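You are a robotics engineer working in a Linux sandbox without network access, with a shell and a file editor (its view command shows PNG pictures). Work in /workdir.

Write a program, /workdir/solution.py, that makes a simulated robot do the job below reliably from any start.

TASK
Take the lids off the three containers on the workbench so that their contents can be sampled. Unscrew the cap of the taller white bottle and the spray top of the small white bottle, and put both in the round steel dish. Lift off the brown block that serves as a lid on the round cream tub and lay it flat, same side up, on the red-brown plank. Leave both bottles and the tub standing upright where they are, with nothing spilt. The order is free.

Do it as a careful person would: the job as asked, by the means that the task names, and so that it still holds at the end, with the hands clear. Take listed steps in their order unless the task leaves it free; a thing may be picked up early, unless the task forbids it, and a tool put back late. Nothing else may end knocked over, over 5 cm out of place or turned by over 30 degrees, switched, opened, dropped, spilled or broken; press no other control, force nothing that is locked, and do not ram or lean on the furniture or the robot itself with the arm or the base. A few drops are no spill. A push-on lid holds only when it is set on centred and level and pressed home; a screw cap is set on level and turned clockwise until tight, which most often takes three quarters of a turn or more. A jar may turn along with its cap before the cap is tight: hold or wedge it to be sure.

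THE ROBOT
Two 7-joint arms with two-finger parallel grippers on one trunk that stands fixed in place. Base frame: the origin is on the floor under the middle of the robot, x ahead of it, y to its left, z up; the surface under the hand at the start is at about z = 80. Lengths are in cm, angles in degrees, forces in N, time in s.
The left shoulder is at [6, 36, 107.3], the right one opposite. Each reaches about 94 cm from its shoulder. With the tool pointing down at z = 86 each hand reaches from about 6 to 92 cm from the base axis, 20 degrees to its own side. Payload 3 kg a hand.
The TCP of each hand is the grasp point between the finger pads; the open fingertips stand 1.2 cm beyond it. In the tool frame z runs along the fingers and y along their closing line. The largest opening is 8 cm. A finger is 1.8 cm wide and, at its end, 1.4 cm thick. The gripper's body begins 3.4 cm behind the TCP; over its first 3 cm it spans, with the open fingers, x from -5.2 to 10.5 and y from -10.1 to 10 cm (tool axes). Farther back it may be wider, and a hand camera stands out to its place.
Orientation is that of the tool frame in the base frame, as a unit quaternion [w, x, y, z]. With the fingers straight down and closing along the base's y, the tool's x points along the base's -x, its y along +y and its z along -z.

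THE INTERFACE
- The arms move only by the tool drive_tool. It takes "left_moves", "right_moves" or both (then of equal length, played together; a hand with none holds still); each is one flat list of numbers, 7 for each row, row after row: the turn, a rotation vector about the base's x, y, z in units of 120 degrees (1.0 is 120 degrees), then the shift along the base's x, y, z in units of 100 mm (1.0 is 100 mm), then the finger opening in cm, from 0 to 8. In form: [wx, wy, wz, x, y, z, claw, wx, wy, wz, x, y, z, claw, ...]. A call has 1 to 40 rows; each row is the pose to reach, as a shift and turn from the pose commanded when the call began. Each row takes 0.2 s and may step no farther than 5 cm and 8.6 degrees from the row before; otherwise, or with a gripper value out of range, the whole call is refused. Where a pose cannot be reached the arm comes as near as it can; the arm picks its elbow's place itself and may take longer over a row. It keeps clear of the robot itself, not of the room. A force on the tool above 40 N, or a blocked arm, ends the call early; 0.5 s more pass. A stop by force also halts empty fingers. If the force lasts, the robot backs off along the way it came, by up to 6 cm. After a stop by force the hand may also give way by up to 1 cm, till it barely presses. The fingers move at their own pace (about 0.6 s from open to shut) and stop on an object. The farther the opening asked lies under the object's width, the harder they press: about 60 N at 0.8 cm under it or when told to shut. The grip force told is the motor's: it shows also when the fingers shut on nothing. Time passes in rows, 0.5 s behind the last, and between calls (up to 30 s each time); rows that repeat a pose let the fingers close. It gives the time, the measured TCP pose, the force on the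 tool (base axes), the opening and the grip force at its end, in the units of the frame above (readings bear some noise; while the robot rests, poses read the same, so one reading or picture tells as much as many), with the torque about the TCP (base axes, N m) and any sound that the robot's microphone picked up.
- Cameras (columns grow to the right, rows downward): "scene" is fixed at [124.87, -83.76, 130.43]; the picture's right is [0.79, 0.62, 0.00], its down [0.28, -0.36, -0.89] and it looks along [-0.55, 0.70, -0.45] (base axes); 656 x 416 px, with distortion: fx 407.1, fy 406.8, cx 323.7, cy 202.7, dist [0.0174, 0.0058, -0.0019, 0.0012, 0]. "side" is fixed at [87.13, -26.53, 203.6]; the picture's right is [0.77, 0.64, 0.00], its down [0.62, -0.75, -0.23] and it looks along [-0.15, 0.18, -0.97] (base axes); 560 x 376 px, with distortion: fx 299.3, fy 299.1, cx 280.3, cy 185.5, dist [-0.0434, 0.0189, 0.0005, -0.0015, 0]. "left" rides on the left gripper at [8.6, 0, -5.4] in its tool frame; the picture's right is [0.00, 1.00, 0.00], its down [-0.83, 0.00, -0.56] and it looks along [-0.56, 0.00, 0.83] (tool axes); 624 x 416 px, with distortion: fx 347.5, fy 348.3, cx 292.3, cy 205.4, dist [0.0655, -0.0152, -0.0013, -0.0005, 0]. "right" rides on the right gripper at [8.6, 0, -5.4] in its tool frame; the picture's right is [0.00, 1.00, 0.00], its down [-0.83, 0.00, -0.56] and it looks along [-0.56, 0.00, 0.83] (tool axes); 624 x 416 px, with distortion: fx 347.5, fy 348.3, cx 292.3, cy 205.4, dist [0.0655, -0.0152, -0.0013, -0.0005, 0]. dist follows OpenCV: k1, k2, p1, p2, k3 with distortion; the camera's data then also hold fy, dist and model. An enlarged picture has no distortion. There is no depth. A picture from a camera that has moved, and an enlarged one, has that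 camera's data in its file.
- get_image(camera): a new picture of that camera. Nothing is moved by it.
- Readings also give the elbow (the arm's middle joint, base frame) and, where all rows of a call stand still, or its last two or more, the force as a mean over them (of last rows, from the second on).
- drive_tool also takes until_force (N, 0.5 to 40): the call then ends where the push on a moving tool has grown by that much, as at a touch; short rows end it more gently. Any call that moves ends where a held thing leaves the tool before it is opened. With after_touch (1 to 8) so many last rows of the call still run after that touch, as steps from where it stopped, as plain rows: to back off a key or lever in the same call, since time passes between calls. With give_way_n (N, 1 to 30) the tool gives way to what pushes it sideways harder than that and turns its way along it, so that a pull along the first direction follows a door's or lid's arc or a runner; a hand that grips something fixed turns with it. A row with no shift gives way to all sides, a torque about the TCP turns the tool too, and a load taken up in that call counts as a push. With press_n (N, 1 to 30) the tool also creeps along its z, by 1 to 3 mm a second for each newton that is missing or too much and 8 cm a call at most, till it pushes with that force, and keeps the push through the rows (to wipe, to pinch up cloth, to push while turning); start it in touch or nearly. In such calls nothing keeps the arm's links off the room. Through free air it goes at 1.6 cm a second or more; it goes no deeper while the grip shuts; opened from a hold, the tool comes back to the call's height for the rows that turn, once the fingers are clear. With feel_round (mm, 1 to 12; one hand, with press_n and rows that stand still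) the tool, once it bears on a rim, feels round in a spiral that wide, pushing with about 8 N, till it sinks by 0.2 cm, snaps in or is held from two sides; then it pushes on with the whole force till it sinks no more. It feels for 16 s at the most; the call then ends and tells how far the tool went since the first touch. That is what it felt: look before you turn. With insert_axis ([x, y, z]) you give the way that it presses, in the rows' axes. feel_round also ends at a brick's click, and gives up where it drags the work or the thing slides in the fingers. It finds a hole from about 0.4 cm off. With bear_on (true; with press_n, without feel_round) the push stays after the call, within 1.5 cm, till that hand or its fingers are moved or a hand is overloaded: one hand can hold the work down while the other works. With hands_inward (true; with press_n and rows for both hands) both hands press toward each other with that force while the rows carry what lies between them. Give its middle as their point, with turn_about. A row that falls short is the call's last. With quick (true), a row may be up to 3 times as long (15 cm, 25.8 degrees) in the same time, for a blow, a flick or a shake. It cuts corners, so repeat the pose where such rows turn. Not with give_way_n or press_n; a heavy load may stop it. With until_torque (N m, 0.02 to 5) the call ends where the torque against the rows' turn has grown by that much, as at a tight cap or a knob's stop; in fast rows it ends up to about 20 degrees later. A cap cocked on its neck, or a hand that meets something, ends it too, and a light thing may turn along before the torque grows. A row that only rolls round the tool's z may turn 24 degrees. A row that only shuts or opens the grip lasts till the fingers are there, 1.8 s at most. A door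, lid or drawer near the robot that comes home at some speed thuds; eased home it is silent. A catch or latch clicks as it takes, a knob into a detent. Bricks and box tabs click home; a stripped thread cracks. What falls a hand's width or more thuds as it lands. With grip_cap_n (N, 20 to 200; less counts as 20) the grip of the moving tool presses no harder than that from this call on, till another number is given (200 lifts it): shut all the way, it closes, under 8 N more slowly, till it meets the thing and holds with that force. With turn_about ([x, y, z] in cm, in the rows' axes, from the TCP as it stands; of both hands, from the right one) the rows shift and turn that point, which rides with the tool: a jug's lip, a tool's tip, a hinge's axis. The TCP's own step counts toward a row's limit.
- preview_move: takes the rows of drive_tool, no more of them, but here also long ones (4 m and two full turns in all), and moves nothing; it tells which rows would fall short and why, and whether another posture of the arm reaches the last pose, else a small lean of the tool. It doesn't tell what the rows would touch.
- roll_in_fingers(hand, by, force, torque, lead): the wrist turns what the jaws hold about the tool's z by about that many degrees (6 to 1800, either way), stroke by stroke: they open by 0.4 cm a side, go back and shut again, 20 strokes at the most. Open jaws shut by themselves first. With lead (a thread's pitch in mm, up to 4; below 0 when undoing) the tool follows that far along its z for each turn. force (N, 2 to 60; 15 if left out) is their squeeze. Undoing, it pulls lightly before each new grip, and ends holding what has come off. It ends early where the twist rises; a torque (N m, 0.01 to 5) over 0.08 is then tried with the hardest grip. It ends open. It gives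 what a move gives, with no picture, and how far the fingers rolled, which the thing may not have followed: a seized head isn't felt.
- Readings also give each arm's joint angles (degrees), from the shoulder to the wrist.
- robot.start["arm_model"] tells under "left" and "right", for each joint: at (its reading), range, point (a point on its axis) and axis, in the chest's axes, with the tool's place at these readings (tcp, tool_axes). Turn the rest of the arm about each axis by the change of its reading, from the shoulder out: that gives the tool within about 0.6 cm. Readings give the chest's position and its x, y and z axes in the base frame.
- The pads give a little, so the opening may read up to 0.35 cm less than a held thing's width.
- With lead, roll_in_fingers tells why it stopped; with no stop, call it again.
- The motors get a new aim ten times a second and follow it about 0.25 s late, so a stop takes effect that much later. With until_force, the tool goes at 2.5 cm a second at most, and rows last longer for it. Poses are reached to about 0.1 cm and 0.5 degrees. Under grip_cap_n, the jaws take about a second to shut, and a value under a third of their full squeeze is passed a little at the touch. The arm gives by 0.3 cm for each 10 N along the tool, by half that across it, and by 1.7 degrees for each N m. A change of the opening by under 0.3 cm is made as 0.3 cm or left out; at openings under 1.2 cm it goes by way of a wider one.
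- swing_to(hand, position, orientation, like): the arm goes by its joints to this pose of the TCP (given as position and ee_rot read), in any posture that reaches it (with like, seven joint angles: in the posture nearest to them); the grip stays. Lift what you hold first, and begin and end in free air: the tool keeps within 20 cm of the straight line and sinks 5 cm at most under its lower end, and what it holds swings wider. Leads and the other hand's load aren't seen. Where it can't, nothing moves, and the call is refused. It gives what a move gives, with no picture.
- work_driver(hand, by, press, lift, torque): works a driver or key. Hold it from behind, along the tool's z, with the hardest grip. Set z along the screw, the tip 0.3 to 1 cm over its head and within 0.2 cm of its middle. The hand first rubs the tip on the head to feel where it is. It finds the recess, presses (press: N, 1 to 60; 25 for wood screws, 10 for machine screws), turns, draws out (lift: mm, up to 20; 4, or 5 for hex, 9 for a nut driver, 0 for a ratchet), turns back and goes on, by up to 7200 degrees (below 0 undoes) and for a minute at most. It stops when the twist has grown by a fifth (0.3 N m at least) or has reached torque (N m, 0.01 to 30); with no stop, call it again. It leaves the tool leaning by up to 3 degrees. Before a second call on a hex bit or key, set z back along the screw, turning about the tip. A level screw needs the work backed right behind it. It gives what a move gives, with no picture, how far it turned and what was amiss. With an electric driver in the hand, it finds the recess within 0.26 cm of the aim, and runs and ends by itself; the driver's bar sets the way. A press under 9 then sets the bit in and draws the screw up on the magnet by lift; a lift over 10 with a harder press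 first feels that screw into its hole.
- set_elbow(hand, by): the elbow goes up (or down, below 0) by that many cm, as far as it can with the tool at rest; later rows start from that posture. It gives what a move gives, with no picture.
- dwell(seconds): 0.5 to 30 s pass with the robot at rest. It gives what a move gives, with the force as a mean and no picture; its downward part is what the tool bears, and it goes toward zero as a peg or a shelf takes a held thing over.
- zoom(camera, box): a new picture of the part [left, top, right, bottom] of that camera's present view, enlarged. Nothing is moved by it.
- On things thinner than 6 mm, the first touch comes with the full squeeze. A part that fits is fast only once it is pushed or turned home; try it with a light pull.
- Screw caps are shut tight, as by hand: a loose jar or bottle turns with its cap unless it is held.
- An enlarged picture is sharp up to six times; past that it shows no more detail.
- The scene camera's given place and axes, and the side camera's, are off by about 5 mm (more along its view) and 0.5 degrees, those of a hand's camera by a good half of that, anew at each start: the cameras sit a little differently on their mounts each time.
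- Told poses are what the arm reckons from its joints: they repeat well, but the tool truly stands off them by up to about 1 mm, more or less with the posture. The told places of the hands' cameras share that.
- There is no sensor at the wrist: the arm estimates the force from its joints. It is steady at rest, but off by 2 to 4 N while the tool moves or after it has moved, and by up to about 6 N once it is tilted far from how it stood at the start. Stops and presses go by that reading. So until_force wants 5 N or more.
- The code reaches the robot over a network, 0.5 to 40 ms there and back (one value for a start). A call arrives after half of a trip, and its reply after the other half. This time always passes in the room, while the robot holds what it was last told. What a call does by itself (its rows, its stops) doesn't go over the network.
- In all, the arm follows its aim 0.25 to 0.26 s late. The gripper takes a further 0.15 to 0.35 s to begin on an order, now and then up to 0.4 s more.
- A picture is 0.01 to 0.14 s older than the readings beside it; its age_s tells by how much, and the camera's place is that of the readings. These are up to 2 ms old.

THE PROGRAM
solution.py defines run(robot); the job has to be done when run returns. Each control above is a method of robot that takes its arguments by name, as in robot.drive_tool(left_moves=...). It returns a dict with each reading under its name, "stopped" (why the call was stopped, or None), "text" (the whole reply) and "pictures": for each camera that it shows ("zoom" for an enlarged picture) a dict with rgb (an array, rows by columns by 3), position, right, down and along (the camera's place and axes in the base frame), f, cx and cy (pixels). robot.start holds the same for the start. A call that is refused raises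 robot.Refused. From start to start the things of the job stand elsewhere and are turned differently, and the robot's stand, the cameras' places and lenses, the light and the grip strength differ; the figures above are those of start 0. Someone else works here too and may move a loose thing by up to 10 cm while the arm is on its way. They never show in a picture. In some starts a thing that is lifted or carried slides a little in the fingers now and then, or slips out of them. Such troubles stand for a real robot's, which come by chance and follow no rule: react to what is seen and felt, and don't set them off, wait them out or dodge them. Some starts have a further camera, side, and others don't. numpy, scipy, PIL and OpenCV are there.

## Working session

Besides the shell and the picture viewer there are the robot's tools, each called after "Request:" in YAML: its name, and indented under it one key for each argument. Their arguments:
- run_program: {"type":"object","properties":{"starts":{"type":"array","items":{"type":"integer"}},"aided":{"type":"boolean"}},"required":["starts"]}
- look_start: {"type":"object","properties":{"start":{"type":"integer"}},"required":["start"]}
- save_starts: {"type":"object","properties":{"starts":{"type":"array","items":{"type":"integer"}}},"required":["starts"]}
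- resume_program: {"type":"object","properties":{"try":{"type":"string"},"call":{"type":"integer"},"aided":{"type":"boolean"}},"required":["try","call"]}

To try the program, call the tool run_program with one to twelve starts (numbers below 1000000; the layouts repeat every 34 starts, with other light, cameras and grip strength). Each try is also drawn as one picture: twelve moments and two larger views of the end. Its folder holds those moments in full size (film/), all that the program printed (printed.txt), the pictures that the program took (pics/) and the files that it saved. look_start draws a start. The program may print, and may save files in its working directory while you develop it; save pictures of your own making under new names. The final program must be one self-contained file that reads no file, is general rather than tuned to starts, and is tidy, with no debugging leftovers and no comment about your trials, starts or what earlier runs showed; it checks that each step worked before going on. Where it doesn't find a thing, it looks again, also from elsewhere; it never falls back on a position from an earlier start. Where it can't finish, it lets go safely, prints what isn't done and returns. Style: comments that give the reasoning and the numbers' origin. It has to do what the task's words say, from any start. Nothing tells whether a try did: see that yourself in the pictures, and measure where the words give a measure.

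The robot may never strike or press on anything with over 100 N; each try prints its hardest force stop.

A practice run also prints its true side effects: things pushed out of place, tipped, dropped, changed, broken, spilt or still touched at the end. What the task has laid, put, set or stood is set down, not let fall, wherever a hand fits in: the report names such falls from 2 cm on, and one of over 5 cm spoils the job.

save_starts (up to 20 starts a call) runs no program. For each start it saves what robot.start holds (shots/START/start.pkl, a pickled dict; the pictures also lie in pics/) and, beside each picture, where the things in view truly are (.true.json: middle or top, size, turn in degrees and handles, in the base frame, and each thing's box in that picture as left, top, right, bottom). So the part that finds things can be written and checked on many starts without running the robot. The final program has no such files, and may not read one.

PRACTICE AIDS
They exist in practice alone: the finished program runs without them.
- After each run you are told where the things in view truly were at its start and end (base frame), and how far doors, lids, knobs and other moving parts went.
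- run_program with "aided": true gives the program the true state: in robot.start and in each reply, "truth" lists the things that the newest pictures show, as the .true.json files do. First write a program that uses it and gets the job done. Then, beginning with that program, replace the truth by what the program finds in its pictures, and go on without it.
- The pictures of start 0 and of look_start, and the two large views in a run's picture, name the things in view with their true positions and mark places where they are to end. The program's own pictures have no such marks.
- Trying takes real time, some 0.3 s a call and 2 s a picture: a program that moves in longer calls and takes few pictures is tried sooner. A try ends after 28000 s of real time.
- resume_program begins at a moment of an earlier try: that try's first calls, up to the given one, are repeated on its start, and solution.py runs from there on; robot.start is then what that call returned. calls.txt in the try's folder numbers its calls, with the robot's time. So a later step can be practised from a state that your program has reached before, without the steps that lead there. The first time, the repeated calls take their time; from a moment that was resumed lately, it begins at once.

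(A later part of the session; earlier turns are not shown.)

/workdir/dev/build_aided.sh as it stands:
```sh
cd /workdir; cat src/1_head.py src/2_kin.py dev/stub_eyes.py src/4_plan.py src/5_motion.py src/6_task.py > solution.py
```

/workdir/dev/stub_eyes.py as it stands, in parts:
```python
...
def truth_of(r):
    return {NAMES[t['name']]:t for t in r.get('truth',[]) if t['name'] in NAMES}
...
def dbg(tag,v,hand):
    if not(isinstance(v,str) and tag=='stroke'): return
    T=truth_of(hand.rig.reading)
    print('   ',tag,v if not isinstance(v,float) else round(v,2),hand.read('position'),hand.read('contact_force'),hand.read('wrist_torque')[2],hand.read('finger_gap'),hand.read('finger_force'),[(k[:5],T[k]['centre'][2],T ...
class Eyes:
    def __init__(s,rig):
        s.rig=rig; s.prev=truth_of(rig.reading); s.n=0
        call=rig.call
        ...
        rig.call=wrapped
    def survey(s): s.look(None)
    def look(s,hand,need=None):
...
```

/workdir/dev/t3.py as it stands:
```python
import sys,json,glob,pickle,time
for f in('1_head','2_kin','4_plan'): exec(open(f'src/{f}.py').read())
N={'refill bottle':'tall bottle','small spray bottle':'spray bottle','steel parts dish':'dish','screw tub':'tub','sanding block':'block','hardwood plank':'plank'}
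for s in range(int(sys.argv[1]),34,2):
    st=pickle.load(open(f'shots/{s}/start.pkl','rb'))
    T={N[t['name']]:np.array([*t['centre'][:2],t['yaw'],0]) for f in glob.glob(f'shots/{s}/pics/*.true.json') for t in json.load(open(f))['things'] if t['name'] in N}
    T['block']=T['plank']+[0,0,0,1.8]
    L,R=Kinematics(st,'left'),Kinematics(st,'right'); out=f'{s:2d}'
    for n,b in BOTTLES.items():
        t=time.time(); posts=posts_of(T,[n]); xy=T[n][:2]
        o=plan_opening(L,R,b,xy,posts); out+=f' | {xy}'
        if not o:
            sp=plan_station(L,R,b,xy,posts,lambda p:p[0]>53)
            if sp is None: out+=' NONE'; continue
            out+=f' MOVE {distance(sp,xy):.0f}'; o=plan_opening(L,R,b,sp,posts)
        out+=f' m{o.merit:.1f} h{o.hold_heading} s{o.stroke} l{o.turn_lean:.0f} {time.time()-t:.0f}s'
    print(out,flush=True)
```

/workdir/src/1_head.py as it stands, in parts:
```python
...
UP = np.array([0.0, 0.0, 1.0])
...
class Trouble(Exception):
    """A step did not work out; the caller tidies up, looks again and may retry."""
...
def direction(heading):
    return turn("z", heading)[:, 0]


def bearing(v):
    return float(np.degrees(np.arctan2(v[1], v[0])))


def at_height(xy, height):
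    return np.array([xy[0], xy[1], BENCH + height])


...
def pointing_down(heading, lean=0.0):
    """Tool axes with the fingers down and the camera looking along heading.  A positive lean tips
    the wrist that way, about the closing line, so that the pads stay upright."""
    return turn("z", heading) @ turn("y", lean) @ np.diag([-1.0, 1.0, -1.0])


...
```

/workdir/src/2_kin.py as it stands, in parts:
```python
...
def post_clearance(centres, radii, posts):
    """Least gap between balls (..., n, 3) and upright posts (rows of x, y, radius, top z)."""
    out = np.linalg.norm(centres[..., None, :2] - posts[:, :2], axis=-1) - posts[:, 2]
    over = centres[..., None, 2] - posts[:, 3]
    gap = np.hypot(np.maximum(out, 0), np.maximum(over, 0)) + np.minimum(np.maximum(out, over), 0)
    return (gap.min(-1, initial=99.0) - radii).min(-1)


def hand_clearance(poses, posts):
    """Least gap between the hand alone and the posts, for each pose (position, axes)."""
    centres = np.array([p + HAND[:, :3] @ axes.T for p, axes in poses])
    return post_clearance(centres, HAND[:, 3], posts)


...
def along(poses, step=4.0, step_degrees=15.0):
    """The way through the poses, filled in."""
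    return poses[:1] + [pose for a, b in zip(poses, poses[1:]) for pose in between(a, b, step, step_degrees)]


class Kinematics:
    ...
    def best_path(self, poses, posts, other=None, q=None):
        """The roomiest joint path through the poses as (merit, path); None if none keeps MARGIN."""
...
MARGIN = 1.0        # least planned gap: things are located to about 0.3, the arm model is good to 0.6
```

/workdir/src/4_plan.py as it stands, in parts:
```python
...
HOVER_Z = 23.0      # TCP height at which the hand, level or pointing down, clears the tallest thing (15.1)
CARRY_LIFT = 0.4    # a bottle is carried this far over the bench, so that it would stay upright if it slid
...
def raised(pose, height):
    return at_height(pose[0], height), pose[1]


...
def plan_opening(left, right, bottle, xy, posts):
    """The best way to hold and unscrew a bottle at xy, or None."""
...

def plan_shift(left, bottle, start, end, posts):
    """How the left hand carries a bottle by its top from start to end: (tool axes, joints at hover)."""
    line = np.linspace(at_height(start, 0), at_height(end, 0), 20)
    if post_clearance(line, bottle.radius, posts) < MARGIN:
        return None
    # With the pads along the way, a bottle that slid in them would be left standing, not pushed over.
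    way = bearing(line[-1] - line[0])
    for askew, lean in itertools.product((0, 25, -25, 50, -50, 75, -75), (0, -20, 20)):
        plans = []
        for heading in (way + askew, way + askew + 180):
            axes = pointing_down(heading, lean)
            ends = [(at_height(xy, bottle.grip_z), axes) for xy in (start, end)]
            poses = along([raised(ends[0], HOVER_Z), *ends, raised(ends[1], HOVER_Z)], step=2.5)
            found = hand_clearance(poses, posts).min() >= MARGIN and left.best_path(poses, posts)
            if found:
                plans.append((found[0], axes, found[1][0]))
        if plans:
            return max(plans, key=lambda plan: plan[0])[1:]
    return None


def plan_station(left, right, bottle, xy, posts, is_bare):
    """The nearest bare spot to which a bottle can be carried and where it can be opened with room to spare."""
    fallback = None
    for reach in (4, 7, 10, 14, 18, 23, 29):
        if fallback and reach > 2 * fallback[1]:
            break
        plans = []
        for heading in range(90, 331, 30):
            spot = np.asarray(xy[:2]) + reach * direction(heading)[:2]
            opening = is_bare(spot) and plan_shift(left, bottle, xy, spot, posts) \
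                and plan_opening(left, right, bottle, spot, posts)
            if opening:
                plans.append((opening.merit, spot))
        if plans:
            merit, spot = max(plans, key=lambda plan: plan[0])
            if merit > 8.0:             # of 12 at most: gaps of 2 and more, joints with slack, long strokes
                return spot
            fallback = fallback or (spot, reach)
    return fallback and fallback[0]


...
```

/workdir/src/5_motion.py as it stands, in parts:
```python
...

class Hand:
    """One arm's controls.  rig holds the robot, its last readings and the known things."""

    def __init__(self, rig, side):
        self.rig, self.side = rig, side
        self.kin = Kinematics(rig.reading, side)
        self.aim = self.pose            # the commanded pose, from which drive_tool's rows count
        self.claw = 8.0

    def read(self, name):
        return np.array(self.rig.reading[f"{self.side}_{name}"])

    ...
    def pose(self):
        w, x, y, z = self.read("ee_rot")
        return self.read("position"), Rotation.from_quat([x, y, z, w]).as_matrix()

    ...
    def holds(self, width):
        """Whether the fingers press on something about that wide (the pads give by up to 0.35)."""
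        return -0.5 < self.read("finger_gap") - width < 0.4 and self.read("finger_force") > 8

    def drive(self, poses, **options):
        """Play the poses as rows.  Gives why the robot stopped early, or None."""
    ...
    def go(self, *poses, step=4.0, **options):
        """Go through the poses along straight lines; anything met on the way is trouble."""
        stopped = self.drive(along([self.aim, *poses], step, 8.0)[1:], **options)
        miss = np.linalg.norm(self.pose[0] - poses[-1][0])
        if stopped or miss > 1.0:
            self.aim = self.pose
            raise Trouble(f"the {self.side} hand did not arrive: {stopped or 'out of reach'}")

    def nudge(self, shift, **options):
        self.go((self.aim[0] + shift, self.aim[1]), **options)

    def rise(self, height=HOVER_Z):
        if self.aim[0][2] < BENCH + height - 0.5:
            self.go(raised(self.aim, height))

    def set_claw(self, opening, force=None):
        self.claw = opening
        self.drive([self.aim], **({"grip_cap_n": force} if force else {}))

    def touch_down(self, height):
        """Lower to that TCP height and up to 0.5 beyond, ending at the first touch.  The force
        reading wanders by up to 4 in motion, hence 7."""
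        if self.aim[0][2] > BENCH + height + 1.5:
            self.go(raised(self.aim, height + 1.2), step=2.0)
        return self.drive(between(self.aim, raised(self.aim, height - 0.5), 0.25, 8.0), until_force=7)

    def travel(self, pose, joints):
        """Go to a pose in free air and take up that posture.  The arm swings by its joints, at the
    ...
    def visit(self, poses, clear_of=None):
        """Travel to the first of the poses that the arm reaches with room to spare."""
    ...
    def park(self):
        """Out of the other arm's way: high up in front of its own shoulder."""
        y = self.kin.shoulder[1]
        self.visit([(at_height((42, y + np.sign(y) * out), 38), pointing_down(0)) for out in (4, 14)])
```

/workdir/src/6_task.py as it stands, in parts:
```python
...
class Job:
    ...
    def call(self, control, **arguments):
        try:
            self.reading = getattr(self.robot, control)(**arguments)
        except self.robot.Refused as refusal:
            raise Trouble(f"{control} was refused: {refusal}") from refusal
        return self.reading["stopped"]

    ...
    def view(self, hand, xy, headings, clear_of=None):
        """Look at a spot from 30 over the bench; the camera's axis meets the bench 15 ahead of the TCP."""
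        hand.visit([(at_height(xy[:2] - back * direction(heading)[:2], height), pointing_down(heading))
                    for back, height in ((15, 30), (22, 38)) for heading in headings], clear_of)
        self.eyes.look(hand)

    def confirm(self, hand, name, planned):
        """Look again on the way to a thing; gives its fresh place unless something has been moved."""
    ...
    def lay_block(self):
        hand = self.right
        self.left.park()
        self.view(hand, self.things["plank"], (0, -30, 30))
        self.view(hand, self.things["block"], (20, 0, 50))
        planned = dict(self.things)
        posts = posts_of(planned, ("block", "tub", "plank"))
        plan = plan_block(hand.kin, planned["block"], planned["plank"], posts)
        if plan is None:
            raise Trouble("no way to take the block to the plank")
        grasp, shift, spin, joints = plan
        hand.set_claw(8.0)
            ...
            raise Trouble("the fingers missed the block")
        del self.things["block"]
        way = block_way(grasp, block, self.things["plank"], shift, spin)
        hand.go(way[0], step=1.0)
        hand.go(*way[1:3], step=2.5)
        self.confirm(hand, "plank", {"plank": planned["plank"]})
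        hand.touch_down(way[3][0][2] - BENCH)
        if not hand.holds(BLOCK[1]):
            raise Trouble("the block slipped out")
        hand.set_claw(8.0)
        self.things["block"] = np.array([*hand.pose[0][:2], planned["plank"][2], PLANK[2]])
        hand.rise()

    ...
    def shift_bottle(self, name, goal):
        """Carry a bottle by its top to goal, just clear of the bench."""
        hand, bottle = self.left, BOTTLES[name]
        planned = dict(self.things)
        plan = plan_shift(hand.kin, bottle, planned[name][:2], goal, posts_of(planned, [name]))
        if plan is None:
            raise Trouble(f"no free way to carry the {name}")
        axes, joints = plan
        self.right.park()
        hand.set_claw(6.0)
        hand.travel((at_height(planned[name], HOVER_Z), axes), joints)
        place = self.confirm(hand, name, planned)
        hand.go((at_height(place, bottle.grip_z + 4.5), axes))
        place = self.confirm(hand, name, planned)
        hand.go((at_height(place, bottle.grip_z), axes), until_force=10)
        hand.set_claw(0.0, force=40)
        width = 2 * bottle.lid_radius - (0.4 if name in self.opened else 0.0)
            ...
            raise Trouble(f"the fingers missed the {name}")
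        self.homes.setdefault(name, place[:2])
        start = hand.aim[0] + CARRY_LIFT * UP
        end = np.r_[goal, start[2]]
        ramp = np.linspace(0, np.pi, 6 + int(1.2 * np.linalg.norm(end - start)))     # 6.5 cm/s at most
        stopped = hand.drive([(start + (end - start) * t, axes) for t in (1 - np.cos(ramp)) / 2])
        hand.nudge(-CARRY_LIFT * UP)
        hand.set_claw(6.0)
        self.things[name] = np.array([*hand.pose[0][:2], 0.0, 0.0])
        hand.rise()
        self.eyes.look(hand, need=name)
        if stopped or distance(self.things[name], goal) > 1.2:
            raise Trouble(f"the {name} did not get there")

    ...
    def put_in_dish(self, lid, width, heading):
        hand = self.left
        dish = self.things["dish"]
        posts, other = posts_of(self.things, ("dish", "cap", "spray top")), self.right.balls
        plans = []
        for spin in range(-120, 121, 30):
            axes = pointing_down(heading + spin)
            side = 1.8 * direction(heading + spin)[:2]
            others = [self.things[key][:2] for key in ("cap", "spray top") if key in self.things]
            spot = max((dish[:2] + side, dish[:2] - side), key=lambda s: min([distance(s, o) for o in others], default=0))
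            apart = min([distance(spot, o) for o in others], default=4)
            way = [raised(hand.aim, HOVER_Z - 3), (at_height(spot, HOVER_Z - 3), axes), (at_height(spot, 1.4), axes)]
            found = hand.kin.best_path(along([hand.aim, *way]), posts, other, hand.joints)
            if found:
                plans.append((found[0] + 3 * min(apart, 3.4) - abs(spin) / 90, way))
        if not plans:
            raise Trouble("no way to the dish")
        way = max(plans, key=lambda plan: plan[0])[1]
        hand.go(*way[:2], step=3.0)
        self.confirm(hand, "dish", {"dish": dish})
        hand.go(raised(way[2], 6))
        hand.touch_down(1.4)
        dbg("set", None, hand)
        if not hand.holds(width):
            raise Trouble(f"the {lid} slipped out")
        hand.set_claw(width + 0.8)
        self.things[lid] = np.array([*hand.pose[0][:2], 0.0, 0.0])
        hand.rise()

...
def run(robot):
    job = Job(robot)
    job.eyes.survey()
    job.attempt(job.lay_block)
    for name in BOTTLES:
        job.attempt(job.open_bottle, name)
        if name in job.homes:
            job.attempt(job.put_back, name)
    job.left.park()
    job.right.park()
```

```bash
cd /workdir
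python - <<'E'
import re
p='src/4_plan.py'; s=open(p).read()
a=s.index('def plan_shift'); b=s.index('def plan_station')
s=s[:a]+'''def plan_shift(left, bottle, start, end, posts):
    """How the left hand carries a bottle by its top from start to end: (poses, joints at hover).

    It moves along the closing line only.  Should the bottle slide down and scrape the bench, the
    pads' flat faces then keep it upright; across that line it would swing in them like a hinge.
    Where the straight way is barred, it goes round a corner and turns there."""
    start, end = np.array(start[:2]), np.array(end[:2])
    aside = direction(bearing(end - start) + 90)[:2]
    for detour, lean in itertools.product((0, 4, -4, 8, -8), (0, -20, 20)):
        corners = [start, (start + end) / 2 + detour * aside, end] if detour else [start, end]
        legs = list(zip(corners, corners[1:]))
        line = np.vstack([np.linspace(at_height(a, 0), at_height(b, 0), 20) for a, b in legs])
        if post_clearance(line, bottle.radius, posts) < MARGIN:
            continue
        plans = []
        for facing in (90, -90):
            poses = [(at_height(xy, bottle.grip_z), pointing_down(bearing(b - a) + facing, lean))
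                     for a, b in legs for xy in (a, b)]
            way = along([raised(poses[0], HOVER_Z), *poses, raised(poses[-1], HOVER_Z)], step=2.5)
            found = hand_clearance(way, posts).min() >= MARGIN and left.best_path(way, posts)
            if found:
                plans.append((found[0], poses, found[1][0]))
        if plans:
            return max(plans, key=lambda plan: plan[0])[1:]
    return None


'''+s[b:]
s=s.replace('''    fallback = None
    for reach in (4, 7, 10, 14, 18, 23, 29):''','''    fallback = None
    wider = posts + [0, 0, 0.7, 0]      # the bottle may come to stand a little off the spot
    for reach in (4, 7, 10, 14, 18, 23, 29):''').replace("and plan_opening(left, right, bottle, spot, posts)","and plan_opening(left, right, bottle, spot, wider)")
s=s.replace('''            opening = is_bare(spot) and plan_shift(left, bottle, xy, spot, posts) \\
                and plan_opening(left, right, bottle, spot, wider)
            if opening:
                plans.append((opening.merit, spot))''','''            opening = is_bare(spot) and plan_opening(left, right, bottle, spot, wider)
            if opening and plan_shift(left, bottle, xy, spot, posts):
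                plans.append((opening.merit, spot))''')
open(p,'w').write(s)

p='src/5_motion.py'; s=open(p).read()
s=s.replace('''    def touch_down(self''','''    def release(self, opening):
        """Let go in two steps: a finger that opens wide at once can take the thing along."""
        self.set_claw(min(8.0, float(self.read("finger_gap")) + 0.5))
        self.drive([self.aim] * 2)
        self.set_claw(opening)

    def glide(self, pose, speed):
        """A straight move that starts and ends softly and peaks at that speed in cm/s."""
        (start, axes), shift = self.aim, pose[0] - self.aim[0]
        ramp = np.linspace(0, np.pi, 4 + int(np.pi / 2 * np.linalg.norm(shift) / (ROW_TIME * speed)))
        return self.drive([(start + shift * t, axes) for t in (1 - np.cos(ramp[1:])) / 2])

    def touch_down(self''').replace('''class Hand:''','''ROW_TIME = 0.2


class Hand:''')
open(p,'w').write(s)

p='src/6_task.py'; s=open(p).read()
a=s.index('        axes, joints = plan\n        self.right.park()'); b=s.index('        self.things[name] = np.array([*hand.pose[0][:2], 0.0, 0.0])\n        hand.rise()\n        self.eyes.look')
s=s[:a]+'''        poses, joints = plan
        axes = poses[0][1]
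        self.right.park()
        hand.set_claw(6.0)
        hand.travel((at_height(planned[name], HOVER_Z), axes), joints)
        place = self.confirm(hand, name, planned)
        hand.go((at_height(place, bottle.grip_z + 4.5), axes))
        place = self.confirm(hand, name, planned)
        hand.go((at_height(place, bottle.grip_z), axes), until_force=10)
        hand.set_claw(0.0, force=200)
        width = 2 * bottle.lid_radius - (0.4 if name in self.opened else 0.0)
        if not hand.holds(width):
            raise Trouble(f"the fingers missed the {name}")
        self.homes.setdefault(name, place[:2])
        hand.nudge(CARRY_LIFT * UP)
        stopped = None
        for start, end in zip(poses[::2], poses[1::2]):
            hand.go((hand.aim[0], start[1]))
            stopped = stopped or hand.glide((end[0] + CARRY_LIFT * UP, end[1]), speed=6.0)
        hand.nudge(-CARRY_LIFT * UP)
        dbg("carried", name, hand)
        hand.release(6.0)
'''+s[b:]
s=s.replace('''            raise Trouble("the block slipped out")
        hand.set_claw(8.0)''','''            raise Trouble("the block slipped out")
        hand.release(8.0)''').replace("hand.set_claw(width + 0.8)","hand.release(width + 0.8)").replace('''        hand = self.right
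        hand.set_claw(8.0)
        hand.nudge''','''        hand = self.right
        hand.release(8.0)
        hand.nudge''')
open(p,'w').write(s)

p='dev/stub_eyes.py'; s=open(p).read()
s=s.replace("""    if not(isinstance(v,str) and tag=='stroke'): return
    T=truth_of(hand.rig.reading)""","""    T=truth_of(hand.rig.reading)
    if tag=='carried':
        hand.rig.eyes.snap(hand,'carried'); T=truth_of(hand.rig.reading)
        print('   carried',v,T.get(v,{}).get('tilt'),(np.array(T[v]['centre'])-hand.pose[0]).round(1) if v in T else None); return
    if not(isinstance(v,str) and tag=='stroke'): return""")
a=s.index("    def survey(s)")
s=s[:a]+'''    def snap(s,hand,tag):
        import pickle
        s.rig.call('get_image',camera=hand.side); r=s.rig.reading
        s.k=getattr(s,'k',0)+1
        d={k:v for k,v in r.items() if k!='text'}; d['all']=dict(s.prev); d['tag']=tag; d['side']=hand.side
        pickle.dump(d,open(f'v{s.k:03d}.pkl','wb'))
    def survey(s):
        import pickle
        pickle.dump(s.rig.robot.start,open('v000.pkl','wb'))
        s.look(None)
        for hand,spots in((s.rig.left,((66,52,35),(70,30,-45),(66,22,-100))),(s.rig.right,((75,-36,-35),(75,-22,30),(72,-10,75)))):
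            for x,y,h in spots:
                try: hand.visit([(at_height(np.array([x,y])-back*direction(h)[:2],33),pointing_down(h)) for back in(17,10)])
                except Trouble as t: print(t); continue
                s.snap(hand,'survey')
            hand.park()
    def look(s,hand,need=None):
        if hand: s.snap(hand,str(need))
        for k,t in s.prev.items():
            if k in('cap','spray top'): continue
            if k=='block' and s.rig.right.claw==0 and s.rig.right.holds(6.2): continue
            s.rig.things[k]=np.array([*t['centre'][:2],t['yaw'],max(0,t['foot_top_z'][0]-80)])
    def is_bare(s,p): return p[0]>54
'''
open(p,'w').write(s)
p='src/6_task.py'; s=open(p).read()
s=s.replace('''    job.left.park()
    job.right.park()
''','''    job.view(job.left, job.things["dish"], (0, -30, 30))
    job.view(job.left, job.things["tall bottle"], (-30, -60, 0))
    job.left.park()
    job.view(job.right, job.things["plank"], (0, -30, 30))
    job.view(job.right, job.things["tub"], (20, 0, 50))
    job.right.park()
''')
open(p,'w').write(s)
E
sh dev/build_aided.sh; (python dev/t3.py 0 > dev/o0.txt & python dev/t3.py 1 > dev/o1.txt; wait); cat dev/o0.txt dev/o1.txt | sort -n
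```

```text
 0 | [74.5 32.3] MOVE 14 m11.6 h20 s90 l0 2s | [66.4 24. ] m10.1 h80 s60 l22 0s
 1 | [60.5 -1.2] m11.9 h-20 s90 l0 0s | [71.1 16.6] m10.0 h10 s90 l22 0s
 2 | [63.1 11.1] m11.9 h0 s90 l0 1s | [73.6 17.3] MOVE 14 m11.5 h20 s90 l22 1s
 3 | [55.1  7.4] m11.9 h-20 s90 l0 1s | [68.6 24.7] m9.3 h0 s90 l22 0s
 4 | [53.4 17.4] m12.0 h90 s90 l-0 1s | [59.2 25.5] MOVE 10 m11.8 h20 s90 l22 1s
 5 | [75.1 18.7] m11.9 h10 s90 l0 0s | [75.2 37.5] MOVE 10 m10.1 h30 s90 l22 1s
 6 | [64.6 19.6] MOVE 4 m11.4 h0 s90 l0 2s | [59.2  8.1] m10.4 h70 s75 l22 0s
 7 | [75.5 29.1] MOVE 4 m10.2 h60 s90 l-0 1s | [58.9 36.2] m11.6 h80 s90 l-22 1s
 8 | [65.7 11.7] m11.9 h10 s90 l0 0s | [65.5 25. ] MOVE 4 m11.5 h20 s90 l22 1s
 9 | [70.8 18.5] m11.3 h20 s90 l0 0s | [51.6 28. ] m11.9 h20 s90 l22 1s
10 | [61.2 35.8] m10.8 h30 s90 l0 1s | [59.7 12.4] m11.8 h-20 s90 l22 1s
11 | [70.6 33.9] MOVE 4 m10.3 h30 s90 l0 1s | [69. 12.] m11.9 h0 s90 l22 1s
12 | [55.3  9.6] m12.0 h80 s90 l-0 1s | [70.7 13.1] MOVE 23 m11.6 h-10 s90 l22 2s
13 | [76.8 13.2] MOVE 14 m10.5 h10 s90 l0 1s | [69.1  7.5] MOVE 4 m10.1 h-20 s45 l22 3s
14 | [57.8  2.2] m12.0 h70 s90 l-0 1s | [56.1 16.8] m10.8 h0 s90 l22 1s
15 | [59.9  6.5] m11.9 h80 s90 l-0 1s | [66.1 19.7] m9.1 h-10 s90 l22 0s
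16 | [63.1  7.2] m12.0 h70 s90 l-0 1s | [77.2 15.6] MOVE 14 m11.4 h0 s90 l22 2s
17 | [65.2 21.1] m11.9 h70 s90 l-0 0s | [55.7 26.3] m9.4 h10 s45 l22 0s
18 | [66.1 23.9] m9.6 h60 s90 l-0 0s | [49.7 23.5] m11.9 h20 s90 l22 1s
19 | [65.9 17.6] m11.9 h0 s90 l0 1s | [68.8 29.6] MOVE 7 m11.0 h30 s90 l22 2s
20 | [55.4 14. ] m11.9 h-20 s90 l0 1s | [65.7 10.5] MOVE 14 m10.4 h0 s90 l22 1s
21 | [49.1 17.6] m12.0 h90 s90 l-0 1s | [71.7 20.8] m11.4 h60 s90 l-22 0s
22 | [72.3 10.9] MOVE 4 m10.5 h60 s90 l-0 1s | [58.3 18.1] m11.9 h-10 s90 l22 1s
23 | [64.7 -0.6] m11.9 h-20 s90 l0 0s | [77.4 16.7] MOVE 4 m10.8 h0 s90 l22 4s
24 | [72. 27.] m9.0 h20 s90 l0 0s | [72.2 12.4] m9.2 h0 s90 l22 1s
25 | [55.6 12.5] m11.9 h-20 s90 l0 1s | [62.8 27.2] m10.2 h0 s90 l22 0s
26 | [60.3 20.8] m11.9 h10 s90 l0 1s | [67.1  2.8] m11.3 h-10 s90 l22 1s
27 | [56.3  3.1] m12.0 h70 s90 l-0 1s | [56.  28.8] m11.9 h10 s90 l22 1s
28 | [63.  11.6] m11.2 h60 s90 l-0 0s | [55.5 22.2] m9.7 h0 s45 l22 0s
29 | [65.3  5.8] m11.6 h10 s90 l0 0s | [72.6 10.6] MOVE 10 m10.3 h0 s90 l22 1s
30 | [53.9 25.5] m12.0 h90 s90 l-0 1s | [67.1 31.6] MOVE 7 m11.7 h70 s90 l-22 1s
31 | [60.3 27.4] m12.0 h80 s90 l-0 1s | [81.3 13.4] MOVE 7 m8.6 h50 s45 l22 7s
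32 | [60.6  4. ] m11.9 h-20 s90 l0 0s | [68.1 16. ] MOVE 4 m11.8 h0 s90 l22 1s
33 | [53.4 -1.9] m11.9 h70 s90 l-0 1s | [64.8 25.6] m11.9 h10 s90 l22 1s
```

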